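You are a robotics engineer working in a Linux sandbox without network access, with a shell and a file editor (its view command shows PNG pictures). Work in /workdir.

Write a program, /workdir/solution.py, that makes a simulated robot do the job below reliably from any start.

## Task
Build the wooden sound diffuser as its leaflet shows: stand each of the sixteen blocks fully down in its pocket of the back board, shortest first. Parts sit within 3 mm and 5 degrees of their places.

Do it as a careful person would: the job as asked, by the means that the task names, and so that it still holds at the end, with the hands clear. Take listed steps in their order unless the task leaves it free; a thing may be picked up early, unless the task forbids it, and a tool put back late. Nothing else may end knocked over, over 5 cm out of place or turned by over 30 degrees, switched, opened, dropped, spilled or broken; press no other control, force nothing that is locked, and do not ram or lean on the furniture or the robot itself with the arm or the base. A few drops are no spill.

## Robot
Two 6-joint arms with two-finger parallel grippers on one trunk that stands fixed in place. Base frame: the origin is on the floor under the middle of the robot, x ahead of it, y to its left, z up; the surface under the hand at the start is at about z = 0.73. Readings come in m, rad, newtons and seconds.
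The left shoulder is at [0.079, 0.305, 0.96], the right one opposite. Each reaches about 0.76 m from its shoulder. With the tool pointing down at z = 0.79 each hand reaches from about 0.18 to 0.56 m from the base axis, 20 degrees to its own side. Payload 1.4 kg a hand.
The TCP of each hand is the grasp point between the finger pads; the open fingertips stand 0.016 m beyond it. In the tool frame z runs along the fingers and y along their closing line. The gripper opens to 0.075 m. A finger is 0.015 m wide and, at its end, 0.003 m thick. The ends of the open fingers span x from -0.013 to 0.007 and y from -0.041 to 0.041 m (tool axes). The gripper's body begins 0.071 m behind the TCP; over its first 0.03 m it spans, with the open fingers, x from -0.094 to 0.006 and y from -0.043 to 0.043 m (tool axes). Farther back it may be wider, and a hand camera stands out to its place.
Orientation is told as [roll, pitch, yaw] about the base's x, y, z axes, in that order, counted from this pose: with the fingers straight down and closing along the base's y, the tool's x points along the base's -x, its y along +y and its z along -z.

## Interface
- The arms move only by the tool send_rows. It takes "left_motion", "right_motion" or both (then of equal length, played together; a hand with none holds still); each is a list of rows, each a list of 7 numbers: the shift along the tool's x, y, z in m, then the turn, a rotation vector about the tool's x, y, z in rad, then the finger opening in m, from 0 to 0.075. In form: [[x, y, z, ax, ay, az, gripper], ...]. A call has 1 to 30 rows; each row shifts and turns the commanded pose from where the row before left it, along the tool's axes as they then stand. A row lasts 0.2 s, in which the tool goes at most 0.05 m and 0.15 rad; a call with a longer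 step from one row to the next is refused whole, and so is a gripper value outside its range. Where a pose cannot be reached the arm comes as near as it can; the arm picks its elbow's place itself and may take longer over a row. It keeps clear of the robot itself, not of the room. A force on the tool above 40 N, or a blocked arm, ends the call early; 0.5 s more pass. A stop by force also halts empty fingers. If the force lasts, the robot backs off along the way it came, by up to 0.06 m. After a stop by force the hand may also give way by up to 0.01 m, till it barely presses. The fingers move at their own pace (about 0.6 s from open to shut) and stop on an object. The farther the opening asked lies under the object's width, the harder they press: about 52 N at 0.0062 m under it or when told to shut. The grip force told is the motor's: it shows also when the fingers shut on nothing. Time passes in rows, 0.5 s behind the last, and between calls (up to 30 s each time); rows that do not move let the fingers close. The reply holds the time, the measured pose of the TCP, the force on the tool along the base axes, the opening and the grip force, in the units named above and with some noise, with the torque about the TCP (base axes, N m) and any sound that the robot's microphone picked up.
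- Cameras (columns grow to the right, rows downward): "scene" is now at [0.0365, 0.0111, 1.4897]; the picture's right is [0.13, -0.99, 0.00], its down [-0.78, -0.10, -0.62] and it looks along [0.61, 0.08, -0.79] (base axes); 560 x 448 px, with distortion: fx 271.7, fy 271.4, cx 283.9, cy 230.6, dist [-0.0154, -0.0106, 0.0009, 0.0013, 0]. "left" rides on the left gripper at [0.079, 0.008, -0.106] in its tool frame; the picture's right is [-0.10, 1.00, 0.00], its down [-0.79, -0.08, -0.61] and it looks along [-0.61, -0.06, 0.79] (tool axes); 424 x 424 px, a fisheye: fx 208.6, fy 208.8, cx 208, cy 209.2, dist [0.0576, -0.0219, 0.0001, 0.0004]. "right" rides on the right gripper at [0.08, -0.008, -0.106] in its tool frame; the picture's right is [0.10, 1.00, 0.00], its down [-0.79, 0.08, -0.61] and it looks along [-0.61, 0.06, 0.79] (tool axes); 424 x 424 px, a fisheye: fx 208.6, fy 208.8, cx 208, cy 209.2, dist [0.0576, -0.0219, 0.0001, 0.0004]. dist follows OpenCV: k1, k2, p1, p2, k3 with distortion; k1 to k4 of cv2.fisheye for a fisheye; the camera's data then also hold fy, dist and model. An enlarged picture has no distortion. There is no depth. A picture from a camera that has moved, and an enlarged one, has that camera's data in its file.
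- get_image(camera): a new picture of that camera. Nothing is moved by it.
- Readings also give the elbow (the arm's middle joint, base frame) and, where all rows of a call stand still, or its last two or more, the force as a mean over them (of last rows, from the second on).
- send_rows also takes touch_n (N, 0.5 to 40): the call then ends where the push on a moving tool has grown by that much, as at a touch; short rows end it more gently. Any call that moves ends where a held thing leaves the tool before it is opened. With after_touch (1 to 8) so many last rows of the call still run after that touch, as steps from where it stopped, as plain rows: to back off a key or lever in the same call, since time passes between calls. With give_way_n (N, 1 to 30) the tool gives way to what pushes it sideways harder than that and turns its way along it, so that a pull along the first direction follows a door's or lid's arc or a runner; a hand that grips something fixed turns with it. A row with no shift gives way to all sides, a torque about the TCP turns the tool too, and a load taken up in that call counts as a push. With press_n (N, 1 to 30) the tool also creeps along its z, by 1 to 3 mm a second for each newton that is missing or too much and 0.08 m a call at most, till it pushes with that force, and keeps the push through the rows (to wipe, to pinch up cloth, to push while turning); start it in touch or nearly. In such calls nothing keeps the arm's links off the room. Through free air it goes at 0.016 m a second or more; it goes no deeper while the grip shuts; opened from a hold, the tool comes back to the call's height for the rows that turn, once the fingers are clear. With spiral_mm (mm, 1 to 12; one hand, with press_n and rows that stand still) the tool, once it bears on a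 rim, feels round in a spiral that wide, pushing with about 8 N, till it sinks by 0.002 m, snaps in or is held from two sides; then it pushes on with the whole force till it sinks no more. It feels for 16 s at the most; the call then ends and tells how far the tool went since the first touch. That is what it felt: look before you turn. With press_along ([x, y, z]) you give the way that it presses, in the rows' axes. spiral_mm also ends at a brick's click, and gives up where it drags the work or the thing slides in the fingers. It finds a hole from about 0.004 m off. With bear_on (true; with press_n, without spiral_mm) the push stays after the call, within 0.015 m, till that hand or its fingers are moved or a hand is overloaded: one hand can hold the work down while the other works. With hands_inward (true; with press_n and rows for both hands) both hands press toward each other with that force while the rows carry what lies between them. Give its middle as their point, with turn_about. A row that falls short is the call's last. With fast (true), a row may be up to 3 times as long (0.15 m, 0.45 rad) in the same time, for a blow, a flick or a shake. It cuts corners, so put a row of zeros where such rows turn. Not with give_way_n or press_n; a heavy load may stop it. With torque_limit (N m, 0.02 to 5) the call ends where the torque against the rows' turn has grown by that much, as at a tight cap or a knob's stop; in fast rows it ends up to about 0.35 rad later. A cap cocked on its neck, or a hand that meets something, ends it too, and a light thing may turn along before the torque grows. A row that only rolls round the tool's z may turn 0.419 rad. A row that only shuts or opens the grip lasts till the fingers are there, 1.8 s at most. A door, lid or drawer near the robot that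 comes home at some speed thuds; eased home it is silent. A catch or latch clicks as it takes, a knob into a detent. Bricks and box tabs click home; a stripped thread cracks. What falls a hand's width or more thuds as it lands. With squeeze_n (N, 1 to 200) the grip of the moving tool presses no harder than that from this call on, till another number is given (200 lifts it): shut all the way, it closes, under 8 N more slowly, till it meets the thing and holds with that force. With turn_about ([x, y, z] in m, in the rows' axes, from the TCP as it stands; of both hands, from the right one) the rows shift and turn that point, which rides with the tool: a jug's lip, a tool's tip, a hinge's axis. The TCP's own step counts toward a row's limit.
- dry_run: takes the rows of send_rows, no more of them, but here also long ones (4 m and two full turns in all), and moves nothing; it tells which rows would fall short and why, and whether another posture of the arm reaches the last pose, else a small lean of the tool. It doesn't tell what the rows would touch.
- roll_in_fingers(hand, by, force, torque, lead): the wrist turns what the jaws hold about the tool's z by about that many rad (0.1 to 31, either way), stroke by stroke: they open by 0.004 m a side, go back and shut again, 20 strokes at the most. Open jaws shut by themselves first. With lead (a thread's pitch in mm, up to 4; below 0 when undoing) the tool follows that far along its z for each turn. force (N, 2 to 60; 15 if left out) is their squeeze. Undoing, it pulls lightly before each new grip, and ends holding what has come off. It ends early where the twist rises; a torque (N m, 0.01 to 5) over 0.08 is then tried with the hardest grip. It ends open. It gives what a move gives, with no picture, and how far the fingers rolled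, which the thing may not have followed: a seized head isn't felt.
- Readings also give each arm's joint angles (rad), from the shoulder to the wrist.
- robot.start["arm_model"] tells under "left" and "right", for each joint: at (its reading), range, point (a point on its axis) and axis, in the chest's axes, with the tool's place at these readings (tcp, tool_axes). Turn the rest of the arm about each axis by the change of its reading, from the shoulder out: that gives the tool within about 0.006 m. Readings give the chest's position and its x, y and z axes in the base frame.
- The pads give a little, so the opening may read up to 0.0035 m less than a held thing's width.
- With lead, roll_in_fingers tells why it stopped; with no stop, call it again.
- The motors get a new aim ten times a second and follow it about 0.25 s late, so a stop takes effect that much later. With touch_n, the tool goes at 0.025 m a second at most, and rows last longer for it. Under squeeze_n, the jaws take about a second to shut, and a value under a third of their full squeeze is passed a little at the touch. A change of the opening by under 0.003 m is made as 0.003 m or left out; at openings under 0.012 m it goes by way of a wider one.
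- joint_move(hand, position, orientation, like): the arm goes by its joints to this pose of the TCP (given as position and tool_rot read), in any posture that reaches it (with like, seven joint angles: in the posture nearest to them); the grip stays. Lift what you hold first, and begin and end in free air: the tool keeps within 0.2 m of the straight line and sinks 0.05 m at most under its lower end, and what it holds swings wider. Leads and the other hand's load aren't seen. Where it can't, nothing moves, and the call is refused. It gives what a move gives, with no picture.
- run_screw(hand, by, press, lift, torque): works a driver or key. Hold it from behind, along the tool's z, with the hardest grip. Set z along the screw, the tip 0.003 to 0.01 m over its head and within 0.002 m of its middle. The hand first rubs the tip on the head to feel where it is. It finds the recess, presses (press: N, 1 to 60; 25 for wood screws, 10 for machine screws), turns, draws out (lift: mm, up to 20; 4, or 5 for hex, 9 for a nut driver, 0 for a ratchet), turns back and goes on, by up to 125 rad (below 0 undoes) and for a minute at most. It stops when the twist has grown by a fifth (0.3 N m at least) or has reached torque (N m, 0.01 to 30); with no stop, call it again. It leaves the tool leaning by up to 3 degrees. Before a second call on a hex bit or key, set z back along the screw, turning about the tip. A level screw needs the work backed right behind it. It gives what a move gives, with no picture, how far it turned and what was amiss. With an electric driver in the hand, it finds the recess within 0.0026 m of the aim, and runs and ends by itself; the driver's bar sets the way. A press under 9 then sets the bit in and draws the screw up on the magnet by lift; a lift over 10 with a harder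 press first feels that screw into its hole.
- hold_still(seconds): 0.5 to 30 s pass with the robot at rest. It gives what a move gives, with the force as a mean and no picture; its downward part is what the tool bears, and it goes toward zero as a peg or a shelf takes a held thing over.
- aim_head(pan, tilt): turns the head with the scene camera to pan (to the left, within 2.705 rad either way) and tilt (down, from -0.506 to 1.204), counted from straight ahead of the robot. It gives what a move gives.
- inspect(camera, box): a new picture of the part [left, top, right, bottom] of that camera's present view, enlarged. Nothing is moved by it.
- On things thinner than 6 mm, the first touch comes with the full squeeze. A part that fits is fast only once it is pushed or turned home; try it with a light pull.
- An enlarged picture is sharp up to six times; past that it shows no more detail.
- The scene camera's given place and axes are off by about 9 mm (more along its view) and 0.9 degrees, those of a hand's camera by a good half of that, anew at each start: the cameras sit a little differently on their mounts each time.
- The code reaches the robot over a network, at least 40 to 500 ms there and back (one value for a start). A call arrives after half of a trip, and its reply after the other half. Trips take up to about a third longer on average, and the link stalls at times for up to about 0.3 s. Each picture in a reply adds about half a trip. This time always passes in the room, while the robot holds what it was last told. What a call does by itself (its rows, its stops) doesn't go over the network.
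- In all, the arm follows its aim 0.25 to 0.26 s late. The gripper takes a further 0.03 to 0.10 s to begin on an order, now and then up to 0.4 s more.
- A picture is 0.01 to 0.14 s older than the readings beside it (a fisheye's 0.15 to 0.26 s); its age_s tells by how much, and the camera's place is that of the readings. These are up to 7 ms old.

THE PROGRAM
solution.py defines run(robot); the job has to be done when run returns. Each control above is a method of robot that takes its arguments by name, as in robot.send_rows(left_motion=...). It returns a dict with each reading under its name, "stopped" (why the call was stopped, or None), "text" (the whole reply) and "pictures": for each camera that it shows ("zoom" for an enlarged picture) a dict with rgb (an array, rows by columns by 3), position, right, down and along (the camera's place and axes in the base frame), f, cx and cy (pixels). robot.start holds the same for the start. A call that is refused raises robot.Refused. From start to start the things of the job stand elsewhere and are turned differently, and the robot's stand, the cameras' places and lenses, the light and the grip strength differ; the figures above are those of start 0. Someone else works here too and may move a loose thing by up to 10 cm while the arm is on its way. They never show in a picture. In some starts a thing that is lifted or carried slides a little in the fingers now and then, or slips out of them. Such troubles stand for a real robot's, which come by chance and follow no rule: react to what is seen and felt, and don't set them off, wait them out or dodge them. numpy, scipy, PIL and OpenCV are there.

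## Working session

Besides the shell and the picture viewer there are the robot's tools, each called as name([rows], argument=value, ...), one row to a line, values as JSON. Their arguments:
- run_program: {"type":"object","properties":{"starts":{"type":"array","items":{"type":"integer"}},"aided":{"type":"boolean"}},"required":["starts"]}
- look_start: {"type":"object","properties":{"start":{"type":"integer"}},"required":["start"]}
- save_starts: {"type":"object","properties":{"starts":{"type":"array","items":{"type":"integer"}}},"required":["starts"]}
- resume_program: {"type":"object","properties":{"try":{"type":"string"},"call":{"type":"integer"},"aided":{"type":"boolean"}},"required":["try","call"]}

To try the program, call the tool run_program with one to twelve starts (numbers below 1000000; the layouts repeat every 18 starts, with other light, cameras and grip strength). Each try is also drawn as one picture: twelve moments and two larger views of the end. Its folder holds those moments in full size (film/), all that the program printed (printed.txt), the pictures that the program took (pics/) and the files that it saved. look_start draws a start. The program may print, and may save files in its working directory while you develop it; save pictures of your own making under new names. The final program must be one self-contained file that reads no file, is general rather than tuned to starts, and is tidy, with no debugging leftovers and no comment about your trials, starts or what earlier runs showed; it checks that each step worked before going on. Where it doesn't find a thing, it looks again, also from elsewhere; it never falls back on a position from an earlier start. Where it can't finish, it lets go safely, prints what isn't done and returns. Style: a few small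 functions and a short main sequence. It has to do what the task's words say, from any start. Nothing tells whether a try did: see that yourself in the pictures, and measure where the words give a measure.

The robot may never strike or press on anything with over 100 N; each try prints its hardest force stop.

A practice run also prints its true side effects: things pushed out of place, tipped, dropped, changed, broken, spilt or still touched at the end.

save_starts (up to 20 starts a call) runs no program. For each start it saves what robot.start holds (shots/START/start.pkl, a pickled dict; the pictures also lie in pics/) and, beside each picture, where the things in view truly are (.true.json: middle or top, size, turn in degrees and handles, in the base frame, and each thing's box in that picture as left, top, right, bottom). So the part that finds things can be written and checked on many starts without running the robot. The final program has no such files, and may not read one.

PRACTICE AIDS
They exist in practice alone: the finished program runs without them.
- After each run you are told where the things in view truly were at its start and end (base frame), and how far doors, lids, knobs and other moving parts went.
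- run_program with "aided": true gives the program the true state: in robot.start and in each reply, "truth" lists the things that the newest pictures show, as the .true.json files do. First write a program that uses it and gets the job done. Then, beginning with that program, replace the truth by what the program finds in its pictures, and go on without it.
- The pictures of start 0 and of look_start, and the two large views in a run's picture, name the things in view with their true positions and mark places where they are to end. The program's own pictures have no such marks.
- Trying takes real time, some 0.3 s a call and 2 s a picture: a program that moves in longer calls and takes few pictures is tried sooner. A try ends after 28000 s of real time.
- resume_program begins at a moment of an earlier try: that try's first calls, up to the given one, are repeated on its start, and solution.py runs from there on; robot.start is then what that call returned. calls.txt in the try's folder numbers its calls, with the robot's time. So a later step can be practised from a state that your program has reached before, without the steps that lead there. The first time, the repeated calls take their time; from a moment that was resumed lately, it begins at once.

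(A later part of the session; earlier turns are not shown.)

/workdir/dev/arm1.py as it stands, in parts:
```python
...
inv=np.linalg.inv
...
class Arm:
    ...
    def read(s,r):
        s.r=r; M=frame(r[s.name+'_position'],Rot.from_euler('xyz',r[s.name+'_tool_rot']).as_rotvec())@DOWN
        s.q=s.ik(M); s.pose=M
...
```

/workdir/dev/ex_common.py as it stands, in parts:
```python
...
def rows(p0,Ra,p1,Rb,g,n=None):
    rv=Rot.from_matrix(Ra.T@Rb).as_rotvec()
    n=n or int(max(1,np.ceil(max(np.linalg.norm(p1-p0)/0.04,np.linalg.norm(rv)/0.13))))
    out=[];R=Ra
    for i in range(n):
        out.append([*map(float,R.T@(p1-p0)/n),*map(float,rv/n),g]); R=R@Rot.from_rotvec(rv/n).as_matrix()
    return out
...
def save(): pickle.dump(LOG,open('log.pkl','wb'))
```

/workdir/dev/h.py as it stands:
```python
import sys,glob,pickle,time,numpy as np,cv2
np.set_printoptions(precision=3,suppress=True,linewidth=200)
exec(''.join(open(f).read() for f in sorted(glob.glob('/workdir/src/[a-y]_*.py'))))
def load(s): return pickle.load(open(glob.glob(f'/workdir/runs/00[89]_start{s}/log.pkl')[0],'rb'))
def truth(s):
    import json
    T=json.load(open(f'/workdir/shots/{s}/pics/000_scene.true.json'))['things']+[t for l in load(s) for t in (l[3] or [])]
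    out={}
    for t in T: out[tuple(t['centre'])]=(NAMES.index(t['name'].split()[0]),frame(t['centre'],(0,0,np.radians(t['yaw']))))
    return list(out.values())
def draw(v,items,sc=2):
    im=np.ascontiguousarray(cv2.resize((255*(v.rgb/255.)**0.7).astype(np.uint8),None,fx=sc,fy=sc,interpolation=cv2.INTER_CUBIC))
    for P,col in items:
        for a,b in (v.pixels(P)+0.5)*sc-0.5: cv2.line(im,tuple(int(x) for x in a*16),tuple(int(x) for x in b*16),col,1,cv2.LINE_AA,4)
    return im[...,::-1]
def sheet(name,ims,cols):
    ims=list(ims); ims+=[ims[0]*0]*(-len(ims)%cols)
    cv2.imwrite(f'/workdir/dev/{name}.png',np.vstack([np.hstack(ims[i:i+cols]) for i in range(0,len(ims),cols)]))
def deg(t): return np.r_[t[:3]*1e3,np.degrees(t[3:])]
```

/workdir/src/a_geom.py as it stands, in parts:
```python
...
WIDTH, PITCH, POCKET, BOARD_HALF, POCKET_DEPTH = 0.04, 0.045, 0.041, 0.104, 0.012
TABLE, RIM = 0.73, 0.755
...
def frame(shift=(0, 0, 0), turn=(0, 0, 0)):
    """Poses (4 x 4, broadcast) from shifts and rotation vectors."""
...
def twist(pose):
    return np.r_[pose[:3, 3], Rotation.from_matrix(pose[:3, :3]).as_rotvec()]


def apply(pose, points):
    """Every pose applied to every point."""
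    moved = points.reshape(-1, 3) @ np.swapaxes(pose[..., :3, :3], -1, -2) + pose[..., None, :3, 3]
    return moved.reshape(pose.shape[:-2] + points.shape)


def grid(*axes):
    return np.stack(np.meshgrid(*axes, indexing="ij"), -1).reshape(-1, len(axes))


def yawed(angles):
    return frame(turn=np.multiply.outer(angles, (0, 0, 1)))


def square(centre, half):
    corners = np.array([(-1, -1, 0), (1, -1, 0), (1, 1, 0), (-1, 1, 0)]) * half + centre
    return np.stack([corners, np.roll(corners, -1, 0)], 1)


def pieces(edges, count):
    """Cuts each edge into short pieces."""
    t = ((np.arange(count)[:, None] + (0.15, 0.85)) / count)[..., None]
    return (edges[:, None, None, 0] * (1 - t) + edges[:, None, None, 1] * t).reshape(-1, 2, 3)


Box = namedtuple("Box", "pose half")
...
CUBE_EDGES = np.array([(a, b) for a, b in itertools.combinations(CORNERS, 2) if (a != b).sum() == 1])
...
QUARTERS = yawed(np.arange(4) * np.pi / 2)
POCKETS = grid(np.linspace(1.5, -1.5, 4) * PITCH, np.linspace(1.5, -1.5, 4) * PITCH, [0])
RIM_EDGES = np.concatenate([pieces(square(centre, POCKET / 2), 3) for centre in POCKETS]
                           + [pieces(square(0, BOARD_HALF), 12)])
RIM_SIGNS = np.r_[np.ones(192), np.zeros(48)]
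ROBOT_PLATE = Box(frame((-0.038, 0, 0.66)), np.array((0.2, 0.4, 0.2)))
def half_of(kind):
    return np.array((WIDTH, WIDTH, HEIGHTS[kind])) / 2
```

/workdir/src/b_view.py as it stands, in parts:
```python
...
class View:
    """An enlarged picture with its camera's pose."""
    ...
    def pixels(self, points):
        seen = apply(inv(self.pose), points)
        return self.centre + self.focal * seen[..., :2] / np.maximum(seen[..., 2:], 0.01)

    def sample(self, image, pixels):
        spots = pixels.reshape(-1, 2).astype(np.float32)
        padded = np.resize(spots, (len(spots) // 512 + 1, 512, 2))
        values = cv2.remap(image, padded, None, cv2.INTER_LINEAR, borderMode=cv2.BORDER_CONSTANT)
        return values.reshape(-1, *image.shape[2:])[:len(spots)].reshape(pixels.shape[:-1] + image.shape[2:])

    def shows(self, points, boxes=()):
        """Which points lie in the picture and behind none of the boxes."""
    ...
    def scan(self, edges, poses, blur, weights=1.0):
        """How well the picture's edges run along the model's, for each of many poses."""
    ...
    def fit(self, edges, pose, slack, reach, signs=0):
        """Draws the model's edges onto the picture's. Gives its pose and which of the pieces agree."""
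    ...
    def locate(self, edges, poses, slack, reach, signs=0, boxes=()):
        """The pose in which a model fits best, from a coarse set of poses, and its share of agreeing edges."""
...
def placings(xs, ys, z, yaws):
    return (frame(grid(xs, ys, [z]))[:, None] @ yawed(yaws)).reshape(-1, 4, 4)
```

View /workdir/dev/z.png

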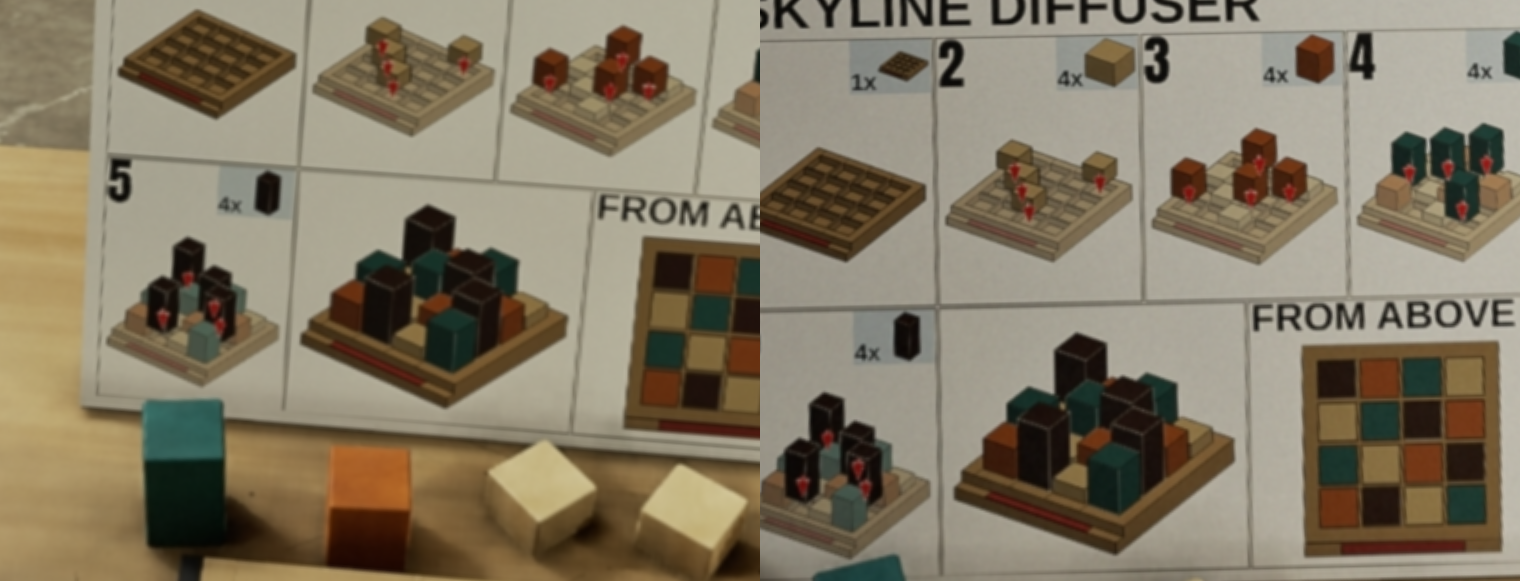

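```bash
cd /workdir && cat > dev/b3.py <<'E'
from h import *
TC=pickle.load(open('truecam.pkl','rb'))
for s in (16,0,5):
    L=load(s); v=View(L[4][2]); v.pose=TC[s][0]@v.pose
    M=frame((TC[s][1][0,3]+.2245,TC[s][1][1,3],TABLE),(0,np.radians(30),0))
    Q=np.array([(0,.212,.3),(0,-.212,.3),(0,-.212,0),(0,.212,0)]); E=pieces(np.stack([Q,np.roll(Q,-1,0)],1),16)
    M2,a=v.fit(E,M,(.01,.01,1e-5,1e-5,1e-5,.05),.005); print(deg(twist(inv(M)@M2)),a.mean())
    ys,zs=np.arange(-.05,-.22,-.0002),np.arange(.14,-.01,-.0002)
    P=apply(M2,grid([0],ys,zs)).reshape(len(ys),-1,3).transpose(1,0,2); im=v.sample(v.tone,v.pixels(P))
    from scipy.signal import find_peaks
    gy=norm(np.diff(im[(zs<.09)&(zs>.03)],axis=1),axis=2).mean(0); gz=norm(np.diff(im[:,(ys<-.1)&(ys>-.17)],axis=0),axis=2).mean(1)
    print((ys[find_peaks(gy,height=.1,distance=15)[0]]*1e3).round(1),(zs[find_peaks(gz,height=.1,distance=15)[0]]*1e3).round(1))
E
cd dev && python3 b3.py
cat > b4.py <<'E'
from h import *
TC=pickle.load(open('truecam.pkl','rb')); rows=[]
for s in range(18):
    L=load(s); T=truth(s); boxes=[Box(M,half_of(k)-.001) for k,M in T]+[ROBOT_PLATE]; B=TC[s][1]
    for i in (1,2,3):
        v=View(L[i][2]); v.pose=TC[s][0]@v.pose
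        P=apply(B,pieces(square(0,.098),8).mean(1)); ok=v.shows(P,boxes); wood=np.median(v.sample(v.rgb,v.pixels(P[ok])),0)
        for k,M in T:
            P=apply(M,grid(*[np.linspace(-.013,.013,4)]*2,[HEIGHTS[k]/2])); ok=v.shows(P,boxes)
            if ok.mean()>.7: rows.append((s,i,k,*np.median(v.sample(v.rgb,v.pixels(P[ok])),0),*wood))
        P=grid(np.arange(B[0,3]-.13,B[0,3]+.2,.02),np.arange(B[1,3]-.3,B[1,3]+.27,.02),[TABLE]); ok=v.shows(P,boxes+[Box(B,np.array([.13,.13,.002]))])
        for c in v.sample(v.rgb,v.pixels(P[ok]))[::3]: rows.append((s,i,4,*c,*wood))
R=np.array(rows); np.save('cols.npy',R)
def feat(c): c=np.log(c+8); return np.c_[c[:,0]-c[:,1],c[:,1]-c[:,2],c.mean(1)]
F=feat(R[:,3:6]); W=feat(R[:,6:9]); D=F-W
print('wood',np.percentile(W,[0,50,100],axis=0).T.round(2).tolist())
for k in range(5): print(k,'abs',np.percentile(F[R[:,2]==k],[0.3,50,99.7],axis=0).T.round(2).tolist(),'rel',np.percentile(D[R[:,2]==k],[0.3,50,99.7],axis=0).T.round(2).tolist())
im=np.full((600,1500,3),255,np.uint8); cols=[(0,180,255),(0,0,255),(160,160,0),(0,0,0),(190,190,190)]
for k in (4,0,1,2,3):
    for d in D[R[:,2]==k]:
        cv2.circle(im,(int(330+d[0]*300),int(250-d[1]*300)),1,cols[k],-1); cv2.circle(im,(int(1100+d[1]*400),int(200-d[2]*200)),1,cols[k],-1)
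cv2.imwrite('z.png',im)
E
python3 b4.py
```

```text
[-7.721 -1.444  0.001  0.     0.     1.281] 0.890625
[ -51.   -76.4  -84.8 -105.6 -124.  -147.8 -167.  -174.8 -200.6 -211.4] [138.4 134.4 130.4 127.  122.2 114.6 107.2 104.   87.8  84.4  66.8  62.8  47.6  43.6  25.4  16.2  10.6   6.2  -2.2  -5.4  -9.2]
[-7.039 -0.484  0.001  0.     0.     0.163] 0.734375
[ -51.6  -77.2  -85.6 -106.2 -124.6 -148.  -167.2 -175.  -202.6 -211.2] [138.8 135.6 132.2 128.2 123.  115.8 106.6  88.6  85.2  68.6  65.4  47.4  44.2  25.8  17.4  14.4  11.2   7.   -1.2  -6.2]
[-6.138 -1.734  0.002 -0.     0.     1.343] 0.875
[ -51.   -76.4  -84.2 -103.  -106.  -124.2 -148.2 -167.4 -175.4 -203.2 -211.8] [138.4 134.8 131.8 127.2 121.8 114.  107.2  85.6  66.4  46.   43.   23.4  16.6   9.8   5.2  -2.4]
wood [[0.13, 0.21, 0.28], [0.29, 0.42, 0.48], [4.64, 4.84, 5.06]]
0 abs [[0.03, 0.12, 0.21], [0.14, 0.32, 0.44], [4.58, 5.1, 5.39]] rel [[-0.16, -0.08, -0.01], [-0.19, -0.1, -0.0], [-0.1, 0.22, 0.52]]
1 abs [[0.38, 0.57, 0.68], [0.37, 0.82, 1.08], [3.84, 4.5, 4.91]] rel [[0.21, 0.37, 0.48], [-0.01, 0.4, 0.67], [-0.95, -0.34, 0.06]]
2 abs [[-0.83, -0.61, -0.27], [-0.02, 0.09, 0.16], [3.81, 4.31, 4.75]] rel [[-1.01, -0.81, -0.48], [-0.39, -0.32, -0.28], [-1.14, -0.55, -0.16]]
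3 abs [[0.1, 0.36, 0.58], [0.0, 0.26, 0.5], [2.93, 3.81, 4.54]] rel [[-0.06, 0.18, 0.31], [-0.33, -0.11, 0.07], [-1.75, -1.0, -0.49]]
4 abs [[-0.05, 0.24, 0.59], [0.11, 0.45, 0.82], [2.36, 4.55, 5.23]] rel [[-0.25, 0.03, 0.37], [-0.31, 0.04, 0.4], [-2.45, -0.28, 0.42]]
```

View /workdir/dev/z.png

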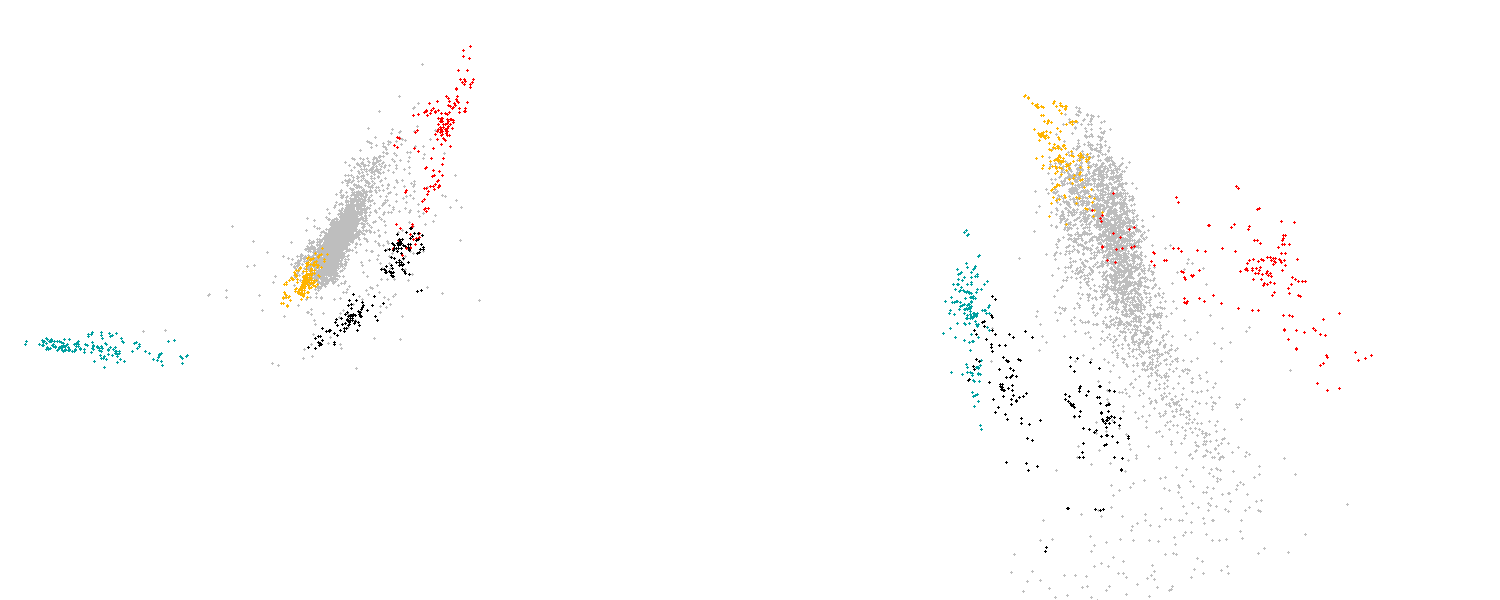

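```bash
cd /workdir
cat > src/c_things.py <<'E'


# ---------------------------------------------------------------- blocks, board and leaflet in pictures

Block = namedtuple("Block", "pose half kind")
BLOCK_PIECES = pieces(CUBE_EDGES, 4)
BLOCK_SIDES = np.repeat(CUBE_EDGES.mean(1), 4, axis=0)
BLOCK_SKIN = np.concatenate([np.roll(grid((-1, 1), (-0.6, 0, 0.6), (-0.6, 0, 0.6)), i, 1) for i in range(3)])
STANDING = np.array((0.005, 0.005, 1e-5, 1e-5, 1e-5, 0.15))
SHEET = frame(turn=(0, -np.pi / 3, 0))
SHEET_HALF = np.array((0.15, 0.212, 0.002))
MAP_MIDDLE, MAP_PITCH = np.array((0.066, -0.126, 0)), 0.0206


def make_block(kind, pose):
    return Block(pose, half_of(kind), kind)


def tints(rgb):
    """How red, how yellow and how light each colour is."""
    r, g, b = np.moveaxis(np.log(rgb + 8), -1, 0)
    return r - g, g - b, (r + g + b) / 3


def coloured(rgb, kind):
    red, yellow, light = tints(rgb)
    return [(abs(red - 0.14) < 0.2) & (abs(yellow - 0.34) < 0.3) & (light > 3.4),
            (red > 0.3) & (yellow > 0.25),
            red < -0.1,
            (red > 0.55 * yellow) & (yellow < 0.65) & (light < 4.7)][kind]


def facing(view, poses, half, sides):
    """Which of a block's edges or faces are turned toward the camera."""
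    eye = apply(inv(poses), view.pose[:3, 3])
    return (np.trunc(sides) * eye[..., None, :] > half).any(-1)


def outline(view, block, boxes):
    """The pieces of a block's edges that should be in view."""
    edges = BLOCK_PIECES[facing(view, block.pose, block.half, BLOCK_SIDES)] * (block.half - 0.0004)
    return edges[view.shows(apply(block.pose, edges), boxes).all(1)]


def refit(view, block, boxes, slack=STANDING, reach=0.005):
    """The block as the picture shows it, how well it agrees (0 to 1) and how much of it is in view."""
    for span in (reach, 0.002):
        pose, agree = view.fit(outline(view, block, boxes), block.pose, slack, span)
        block = block._replace(pose=pose)
    skin = apply(pose, BLOCK_SKIN[facing(view, pose, block.half, BLOCK_SKIN)] * block.half)
    skin = skin[view.shows(skin, boxes)]
    colour = coloured(view.sample(view.rgb, view.pixels(skin)), block.kind).sum() / max(len(skin), 1)
    return block, agree.sum() / max(len(agree), 12) * min(colour / 0.7, 1), len(agree) / 36


def inside(points, box, margin):
    return (abs(apply(inv(box.pose), points)) < box.half + margin).all(-1)


def candidates(view, kind, stances, floor, area, boxes):
    """Poses at which a block of this kind may rest, likeliest first."""
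    half = half_of(kind)
    rise = abs(stances[0, 2, :3]) @ half
    spots = grid(np.arange(*area[0], 0.003), np.arange(*area[1], 0.003), [floor + rise])
    probes = spots[:, None] + grid((-0.01, 0.01), (-0.01, 0.01), [rise])
    right = coloured(view.sample(view.rgb, view.pixels(probes)), kind)
    spots, probes, right = (array[right.any(1)] for array in (spots, probes, right))
    shown = view.shows(probes, boxes)
    keep = shown.any(1) & (right | ~shown).all(1)
    for box in boxes:
        keep &= ~inside(spots, box, 0.012)
    poses = (frame(spots[keep])[:, None] @ stances).reshape(-1, 4, 4)
    if len(poses):
        seen = facing(view, poses, half, CUBE_EDGES.mean(1)).repeat(2, axis=1)
        poses = poses[np.argsort(-view.scan(pieces(CUBE_EDGES, 2) * half, poses, 0.0015, seen))]
    return poses


def search(view, kind, poses, boxes, count, slack=STANDING):
    """Up to so many blocks that the picture bears out, from the likeliest poses on."""
    found = []
    for _ in range(count + 6):
        if len(poses):
            block, score, _ = refit(view, make_block(kind, poses[0]), boxes + [b for _, b in found], slack)
            poses = poses[norm(poses[:, :2, 3] - poses[0, :2, 3], axis=1) > (0.03 if score > 0.6 else 0.008)]
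            if score > 0.6 and not any(inside(block.pose[:3, 3], other, 0.012) for _, other in found):
                found.append((score, block))
    return [block for _, block in sorted(found, key=lambda pair: -pair[0])[:count]]


def find_board(view, near, spread, yaws):
    """The board's pose in the picture, or None."""
    xs, ys = (np.arange(-spread, spread, 0.009) + middle for middle in near)
    slack = (0.01, 0.01, 0.02, 0.03, 0.03, 0.1)
    pose, score = view.locate(RIM_EDGES, placings(xs, ys, RIM, yaws), slack, 0.01, RIM_SIGNS)
    return pose if score > 0.7 else None


def label_in_front(view, board):
    """The board's pose with the edge that bears the red label toward -x."""
    label = apply(board @ QUARTERS, grid([-0.113], np.linspace(-0.05, 0.05, 21), [-0.012]))
    red = tints(view.sample(view.rgb, view.pixels(label)))[0]
    return board @ QUARTERS[((red > 0.45).mean(1) + (0.3, 0, 0, 0)).argmax()]


def find_leaflet(view, board):
    """The leaflet that leans behind the board, as a thin box, or None."""
    rim = square((1, 0, 0), 1) * SHEET_HALF
    cells = [square(MAP_MIDDLE + centre * MAP_PITCH / PITCH, MAP_PITCH / 2) for centre in POCKETS]
    edges = apply(SHEET, np.concatenate([pieces(rim, 16), *cells]))
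    poses = placings(board[0, 3] + np.arange(0.12, 0.36, 0.008), board[1, 3] + np.arange(-0.2, 0.2, 0.008),
                     TABLE, np.arange(-0.3, 0.3, 0.04))
    pose, score = view.locate(edges, poses, STANDING * (2, 2, 500, 1, 1000, 1), 0.008)
    return Box(pose @ SHEET @ frame((SHEET_HALF[0], 0, 0)), SHEET_HALF) if score > 0.5 else None


def read_map(view, leaflet, boxes):
    """The kind of block for each pocket, as the leaflet's view from above shows it, or None."""
    spots = POCKETS[:, None] * MAP_PITCH / PITCH + grid(*[np.linspace(-0.006, 0.006, 4)] * 2, [0])
    spots = apply(leaflet.pose, spots + MAP_MIDDLE - (SHEET_HALF[0], 0, 0))
    shown = view.shows(spots, [Box(box.pose, box.half + 0.002) for box in boxes])
    if (~shown.any(1)).sum() > 1:
        return None
    red, yellow, light = ((tint * shown).sum(1) / np.maximum(shown.sum(1), 1)
                          for tint in tints(view.sample(view.rgb, view.pixels(spots))))
    seen = shown.any(1)
    cells = np.c_[red, yellow, light] - [tint[seen].mean() for tint in (red, yellow, light)]
    inks = np.array([(0, 0.1, 0.55), (0.5, 0.25, 0.1), (-0.6, -0.15, 0), (0.1, -0.2, -0.65)])
    cost = norm(cells[:, None] - inks, axis=2) * seen[:, None]
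    kinds = linear_sum_assignment(cost.repeat(4, axis=1))[1] // 4
    return list(kinds) if (cost[range(16), kinds] <= cost.min(1)).all() else None
E
cat > dev/b5.py <<'E'
from h import *
TC=pickle.load(open('truecam.pkl','rb')); ims=[]
UP=yawed(np.radians(np.arange(0,90,10)))
for s in (map(int,sys.argv[1:]) if sys.argv[1:] else range(18)):
    L=load(s); T=truth(s); B=TC[s][1]; t0=time.time()
    views=[View(L[i][2]) for i in (1,2,3,4)]
    for v in views: v.pose=TC[s][0]@v.pose
    fixed=[ROBOT_PLATE,Box(B@frame((0,0,-.0135)),np.array([.104,.104,.0125]))]
    leaf=find_leaflet(views[3],B); t1=time.time()
    fixed.append(leaf)
    found=[]
    for k in (3,2,1,0):
        for v in views[:3]:
            n=4-sum(b.kind==k for b in found)
            if n: found+=search(v,k,candidates(v,k,UP,TABLE,((.15,.76),(-.42,.34)),fixed+found),fixed+found,n)
    errs=[];bad=[]
    for b in found:
        d=min((norm(M[:2,3]-b.pose[:2,3]),abs((np.degrees(twist(inv(M)@b.pose)[5])+45)%90-45)) for k,M in T if k==b.kind)
        (errs if d[0]<.01 else bad).append(d if d[0]<.01 else (b.kind,b.pose[:2,3],refit(views[0],b,fixed+[o for o in found if o is not b])[1:]))
    sc=[refit(views[0],b,fixed+[o for o in found if o is not b])[1] for b in found]
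    m=read_map(views[3],leaf,found)
    print(s,len(found),'maxerr',(np.max(errs,0)*[1e3,1]).round(1),'minscore %.2f'%min(sc),bad,''.join('POTD'[k] for k in m) if m else None,'%.1f %.1f'%(t1-t0,time.time()-t1),np.allclose(label_in_front(views[0],B),B),np.allclose(label_in_front(views[0],B@QUARTERS[1]),B))
E
cd dev && python3 b5.py
```

```text
0 16 maxerr [0.7 2.9] minscore 0.78 [(3, array([0.446, 0.017]), (np.float64(1.0), 0.4444444444444444)), (3, array([ 0.404, -0.061]), (np.float64(0.8), 0.6944444444444444)), (3, array([0.404, 0.018]), (np.float64(0.7936507936507937), 0.6666666666666666))] DOTPPTDOTPODODPT 0.7 2.9 True True
1 15 maxerr [1.  3.3] minscore 0.76 [] DOTPPTDOTPODODPT 0.6 5.1 True True
2 16 maxerr [0.8 2.6] minscore 0.67 [(0, array([ 0.599, -0.048]), (np.float64(0.6666666666666666), 0.5))] DOTPPTDOTPODODPT 0.6 3.2 True True
3 16 maxerr [0.9 1.7] minscore 0.63 [(3, array([0.491, 0.02 ]), (np.float64(0.88), 0.6944444444444444)), (1, array([ 0.602, -0.183]), (np.float64(0.6250000000000001), 0.3333333333333333))] DOTPPTDOTPODODPT 0.6 3.0 True True
4 15 maxerr [1.  3.9] minscore 0.75 [] DOTPPTDOTPODODPT 0.7 2.9 True True
5 16 maxerr [0.8 2.1] minscore 0.81 [] DOTPPTDOTPODODPT 0.6 2.4 True True
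6 16 maxerr [1.  1.7] minscore 0.73 [] DOTPPTDOTPODODPT 0.5 2.6 True True
7 16 maxerr [1.1 3.2] minscore 0.74 [(3, array([ 0.447, -0.024]), (np.float64(0.9142857142857143), 0.6944444444444444))] DOTPPTDOTPODODPT 0.6 2.8 True True
8 16 maxerr [0.9 2.2] minscore 0.71 [(0, array([ 0.319, -0.409]), (np.float64(0.75), 0.3333333333333333))] DOTPPTDOTPODODPT 0.6 2.5 True True
9 16 maxerr [1.1 2. ] minscore 0.70 [] DOTPPTDOTPODODPT 0.6 2.6 True True
10 16 maxerr [0.9 3.7] minscore 0.81 [] DOTPPTDOTPODODPT 0.7 2.8 True True
11 16 maxerr [1. 3.] minscore 0.51 [] DOTPPTDOTPODODPT 0.6 3.1 True True
12 15 maxerr [0.8 2.8] minscore 0.44 [(0, array([0.716, 0.222]), (np.float64(0.4375), 0.8888888888888888))] DOTPPTDOTPODODPT 0.8 5.7 True True
13 16 maxerr [1.  2.7] minscore 0.58 [(0, array([ 0.613, -0.177]), (np.float64(0.5833333333333334), 0.3333333333333333)), (0, array([0.597, 0.131]), (np.float64(0.6666666666666666), 1.0))] DOTPPTDOTPODODPT 0.7 6.3 True True
14 16 maxerr [0.9 4.8] minscore 0.77 [(3, array([ 0.405, -0.066]), (np.float64(0.8), 0.6944444444444444))] DOTPPTDOTPODODPT 0.7 3.9 True True
15 15 maxerr [1.2 2.9] minscore 0.71 [(3, array([0.315, 0.02 ]), (np.float64(0.8380952380952381), 0.6944444444444444))] DOTPPTDOTPODODPT 0.7 3.2 True True
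16 16 maxerr [0.9 2. ] minscore 0.61 [(0, array([ 0.724, -0.291]), (np.float64(0.7282913165266106), 0.4722222222222222)), (0, array([ 0.372, -0.36 ]), (np.float64(0.6071428571428571), 0.7777777777777778))] DOTPPTDOTPODODPT 0.8 3.5 True True
17 16 maxerr [0.9 1.6] minscore 0.61 [(3, array([ 0.354, -0.022]), (np.float64(0.8823529411764706), 0.4722222222222222)), (3, array([0.354, 0.015]), (np.float64(0.9285714285714286), 0.3888888888888889)), (3, array([ 0.354, -0.068]), (np.float64(0.88), 0.6944444444444444)), (0, array([0.74 , 0.218]), (np.float64(0.6111111111111112), 0.5)), (0, array([ 0.514, -0.049]), (np.float64(0.6349206349206349), 1.0))] DOTPPTDOTPODODPT 0.7 4.3 True True
```

```bash
cd /workdir && python3 - <<'E'
import re
p='src/c_things.py'; s=open(p).read()
s=s.replace("keep &= ~inside(spots, box, 0.012)","keep &= ~inside(spots - (0, 0, rise - 0.014), box, 0.012)")
open(p,'w').write(s)
E
cat > dev/b6.py <<'E'
from h import *
TC=pickle.load(open('truecam.pkl','rb')); rows=[]; ims=[]
for s in range(18):
    L=load(s); T=[make_block(k,M) for k,M in truth(s)]; B=TC[s][1]
    fixed=[ROBOT_PLATE,Box(B@frame((0,0,-.0135)),np.array([.104,.104,.0125]))]
    for i in (1,2,3):
        v=View(L[i][2]); v.pose=TC[s][0]@v.pose
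        for b in T:
            bx=fixed+[o for o in T if o is not b]
            n,sc,vis=refit(v,b,bx)
            if vis>.3:
                rows.append((s,i,b.kind,sc,vis))
                if sc<.7 and i>1:
                    u=v.pixels(b.pose[:3,3]); im=draw(v,[(apply(n.pose,outline(v,n,bx)),(0,255,0))],3); im0=draw(v,[],3)
                    c=tuple(map(float,u*3)); ims.append(np.hstack([cv2.getRectSubPix(np.ascontiguousarray(x),(220,260),c) for x in(im0,im)])); print(s,i,b.kind,round(sc,2),round(vis,2))
R=np.array(rows)
for i in (1,2,3):
    for k in range(4): print(i,k,np.percentile(R[(R[:,1]==i)&(R[:,2]==k),3],[0,5,25,50]))
sheet('z',ims[:16],4)
E
cd dev && python3 b6.py
```

```text
1 2 0 0.64 0.81
1 2 0 0.48 0.94
1 3 3 0.26 0.33
2 3 0 0.67 0.42
2 3 2 0.54 0.53
4 2 0 0.44 0.42
4 3 0 0.66 1.0
5 2 1 0.65 0.36
5 3 2 0.5 0.42
6 3 0 0.13 0.33
6 3 3 0.0 0.33
8 2 0 0.54 0.83
8 3 0 0.36 0.36
9 3 2 0.41 0.47
10 2 0 0.67 1.0
11 2 0 0.63 1.0
11 2 2 0.69 0.92
12 2 0 0.44 1.0
12 2 0 0.58 1.0
12 3 0 0.51 1.0
13 2 0 0.46 1.0
13 3 0 0.67 1.0
16 2 2 0.68 1.0
16 2 3 0.68 0.78
17 2 0 0.45 0.86
17 3 0 0.61 1.0
17 3 2 0.34 0.5
1 0 [0.453 0.555 0.775 0.861]
1 1 [0.806 0.861 0.917 0.944]
1 2 [0.511 0.734 0.859 0.899]
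1 3 [0.781 0.833 0.861 0.908]
2 0 [0.44  0.458 0.743 0.833]
2 1 [0.649 0.833 0.917 0.944]
2 2 [0.679 0.733 0.866 0.899]
2 3 [0.679 0.75  0.837 0.917]
3 0 [0.131 0.531 0.75  0.861]
3 1 [0.765 0.816 0.884 0.929]
3 2 [0.337 0.528 0.828 0.899]
3 3 [0.    0.751 0.83  0.889]
```

View /workdir/dev/z.png

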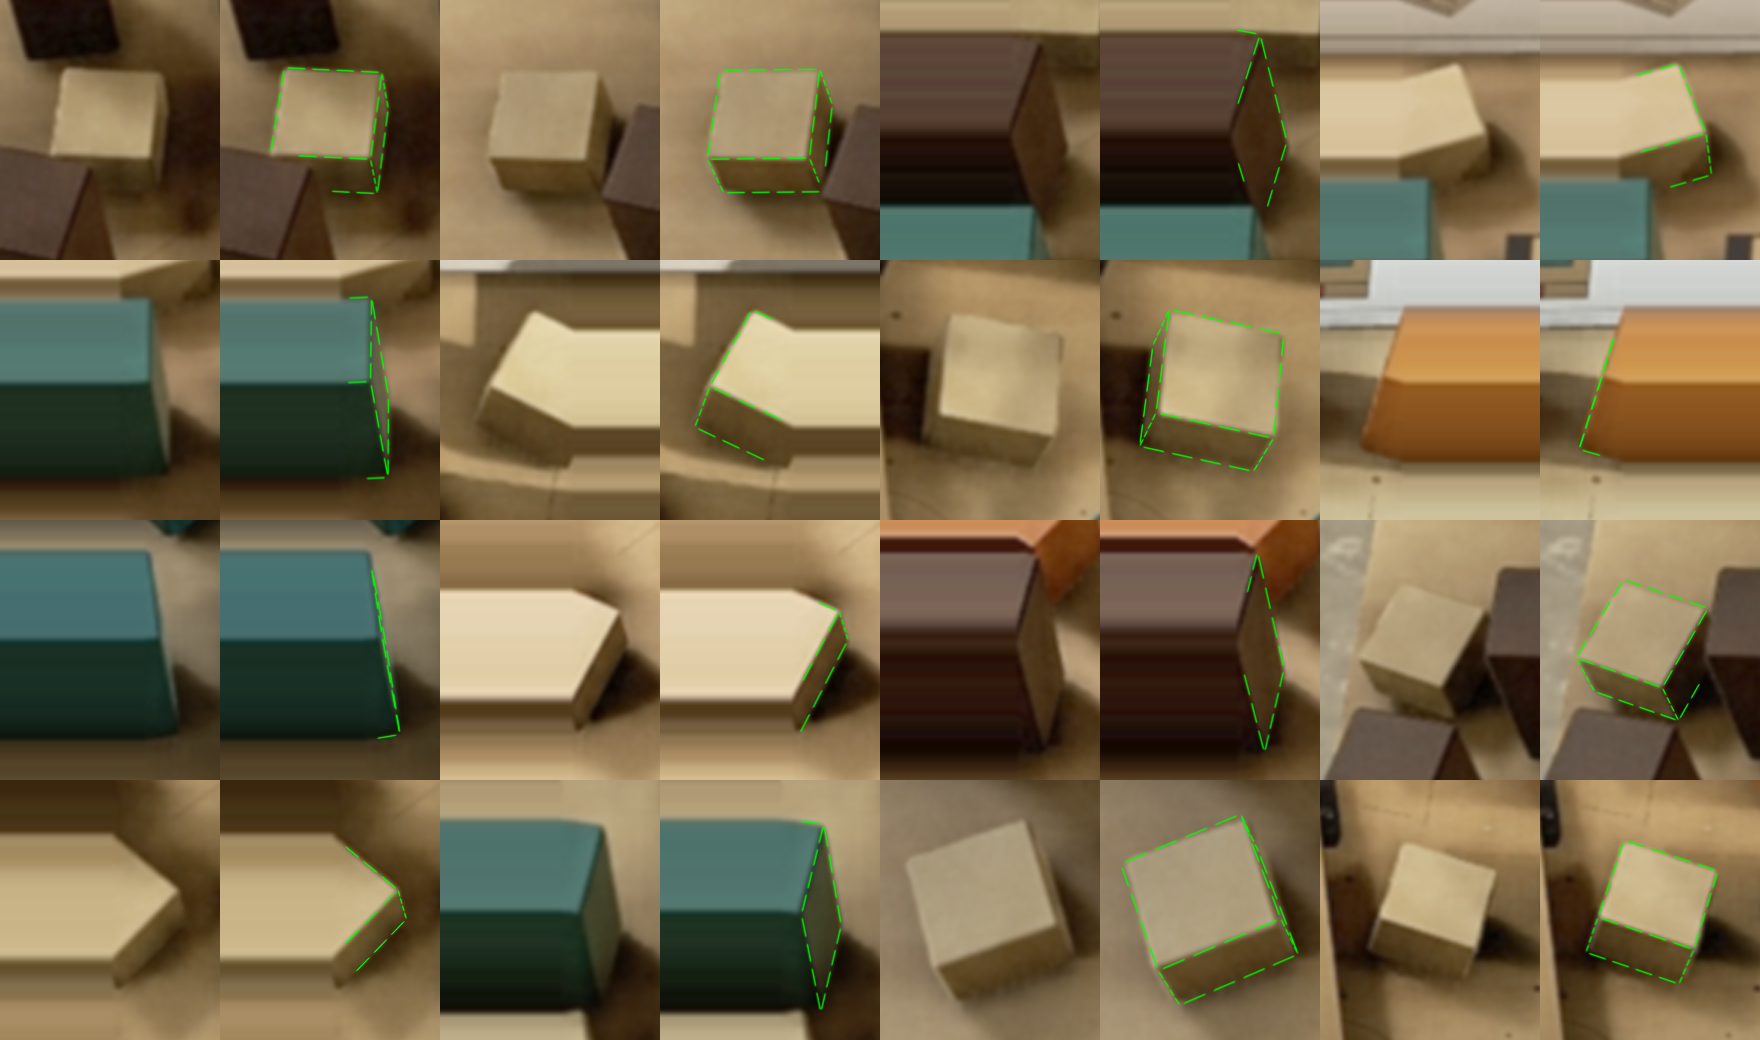

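```bash
cd /workdir && python3 - <<'E'
p='src/c_things.py'; s=open(p).read()
s=s.replace("""    skin = apply(pose, BLOCK_SKIN[facing(view, pose, block.half, BLOCK_SKIN)] * block.half)
    skin = skin[view.shows(skin, boxes)]
    colour = coloured(view.sample(view.rgb, view.pixels(skin)), block.kind).sum() / max(len(skin), 1)
    return block, agree.sum() / max(len(agree), 12) * min(colour / 0.7, 1), len(agree) / 36
""","""    top = apply(pose, BLOCK_SKIN[np.trunc(BLOCK_SKIN) @ pose[2, :3] > 0.57] * block.half)
    shown = view.shows(top, boxes)
    colour = coloured(view.sample(view.rgb, view.pixels(top[shown])), block.kind).sum() / max(shown.sum(), 1)
    return block, agree.sum() / (len(agree) + 3) * min(colour / 0.75, 1), min(len(agree) / 32, shown.mean())
""")
open(p,'w').write(s)
E
cat > dev/b7.py <<'E'
from h import *
TC=pickle.load(open('truecam.pkl','rb')); ims=[]; good=[];
UP=yawed(np.radians(np.arange(0,90,10)))
for s in range(18):
    L=load(s); T=[make_block(k,M) for k,M in truth(s)]; B=TC[s][1]
    views=[View(L[i][2]) for i in (1,2,3,4)]
    for v in views: v.pose=TC[s][0]@v.pose
    fixed=[ROBOT_PLATE,Box(B@frame((0,0,-.0135)),np.array([.104,.104,.0125])),find_leaflet(views[3],B)]
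    for i,v in enumerate(views[:3]):
        for b in T:
            n,sc,vis=refit(v,b,fixed+[o for o in T if o is not b]); good.append((i,b.kind,sc,vis))
        for k in range(4):
            # all true blocks known: whatever is found now is false
            P=candidates(v,k,UP,TABLE,((.15,.76),(-.42,.34)),fixed+T)
            for _ in range(6):
                if not len(P): break
                n,sc,vis=refit(v,make_block(k,P[0]),fixed+T); P=P[norm(P[:,:2,3]-P[0,:2,3],axis=1)>.008]
                if sc>.5:
                    u=v.pixels(n.pose[:3,3]); im=draw(v,[(apply(n.pose,outline(v,n,fixed+T)),(0,255,0))],3)
                    im=cv2.getRectSubPix(np.ascontiguousarray(im),(220,240),tuple(map(float,u*3))); cv2.putText(im,'%d/%d k%d %.2f %.2f'%(s,i,k,sc,vis),(2,20),0,.6,(255,255,255),2); ims.append((sc,im))
R=np.array(good)
for i in range(3):
    print(i,[np.percentile(R[(R[:,0]==i)&(R[:,1]==k)&(R[:,3]>.6),2],[0,5,25,50]).round(2).tolist() for k in range(4)])
print(len(ims)); sheet('z',[im for _,im in sorted(ims,key=lambda t:-t[0])[:24]],8)
E
cd dev && python3 b7.py
```

```text
0 [[0.69, 0.72, 0.77, 0.82], [0.74, 0.79, 0.84, 0.87], [0.69, 0.72, 0.82, 0.85], [0.71, 0.77, 0.79, 0.83]]
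1 [[0.67, 0.7, 0.77, 0.82], [0.77, 0.79, 0.85, 0.87], [0.72, 0.74, 0.82, 0.85], [0.61, 0.69, 0.77, 0.84]]
2 [[0.69, 0.74, 0.75, 0.81], [0.74, 0.77, 0.81, 0.86], [0.7, 0.72, 0.79, 0.86], [0.69, 0.74, 0.78, 0.82]]
256
```

View /workdir/dev/z.png

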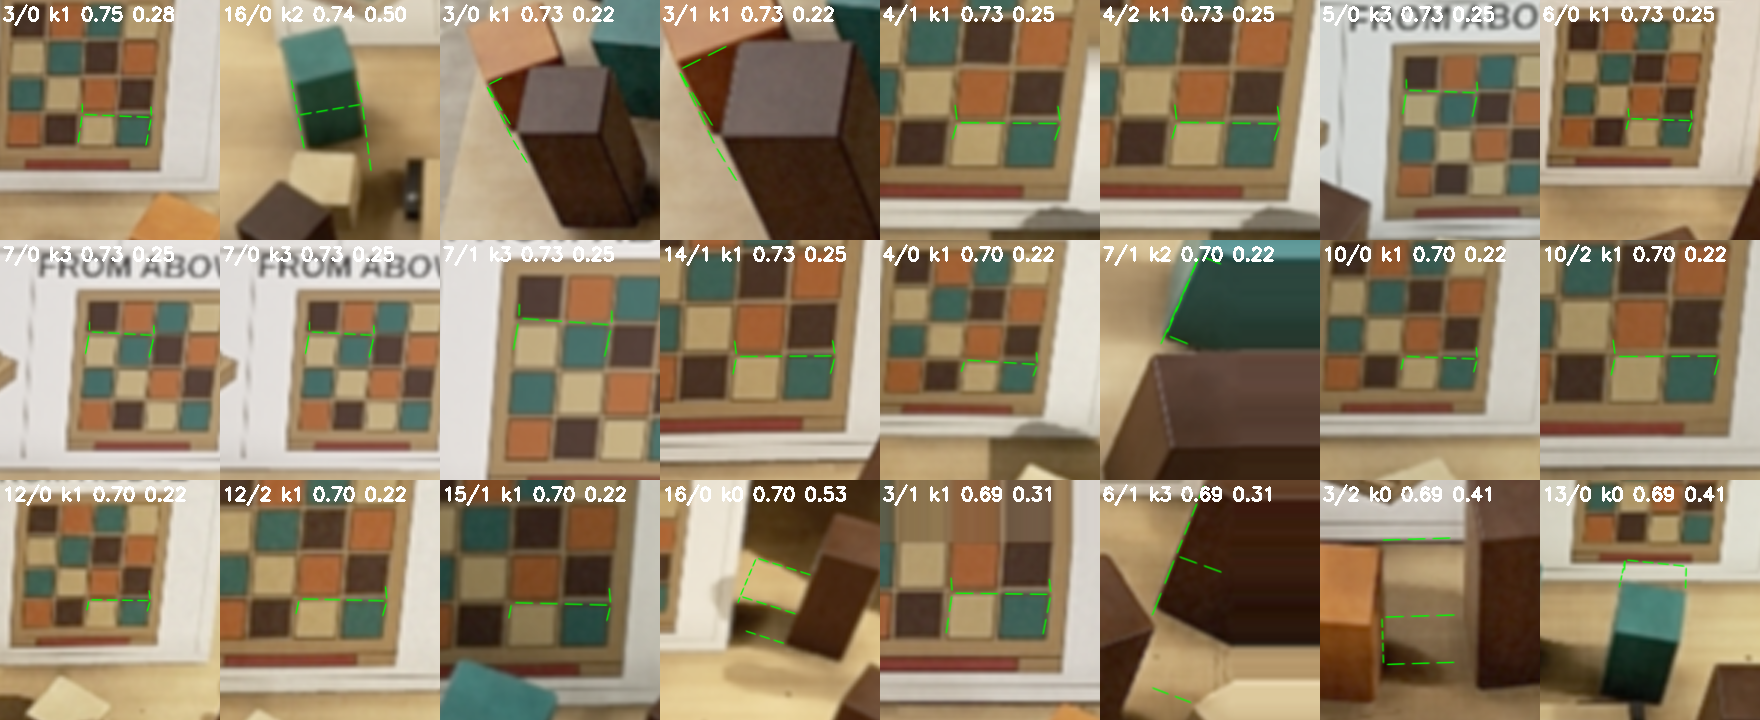

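```bash
cd /workdir && cat > dev/b8.py <<'E'
from h import *
TC=pickle.load(open('truecam.pkl','rb')); ims=[]
for s in (4,5,8,14,16,2):
    L=load(s); v=View(L[3][2]); v.pose=TC[s][0]@v.pose
    red,yel,light=tints(v.rgb); r0,y0,l0=[np.median(t) for t in tints(v.sample(v.rgb,v.pixels(TC[s][1][:3,3]+grid(np.arange(-.1,.2,.005),np.arange(-.3,-.1,.005),[-.025]))))]
    m=(yel-y0<-0.17-0.25*np.maximum(light-l0,0)+0.1*np.clip(l0-light,0,1.2))|(abs(red-r0-.55*(yel-y0))>.16)
    im=draw(v,[],1).copy(); im2=im.copy(); im2[m]=(255,0,255); ims+=[np.hstack([im[:,230:],im2[:,230:]])]
sheet('z',ims,3)
E
cd dev && python3 b8.py
```

```text
(no output)
```

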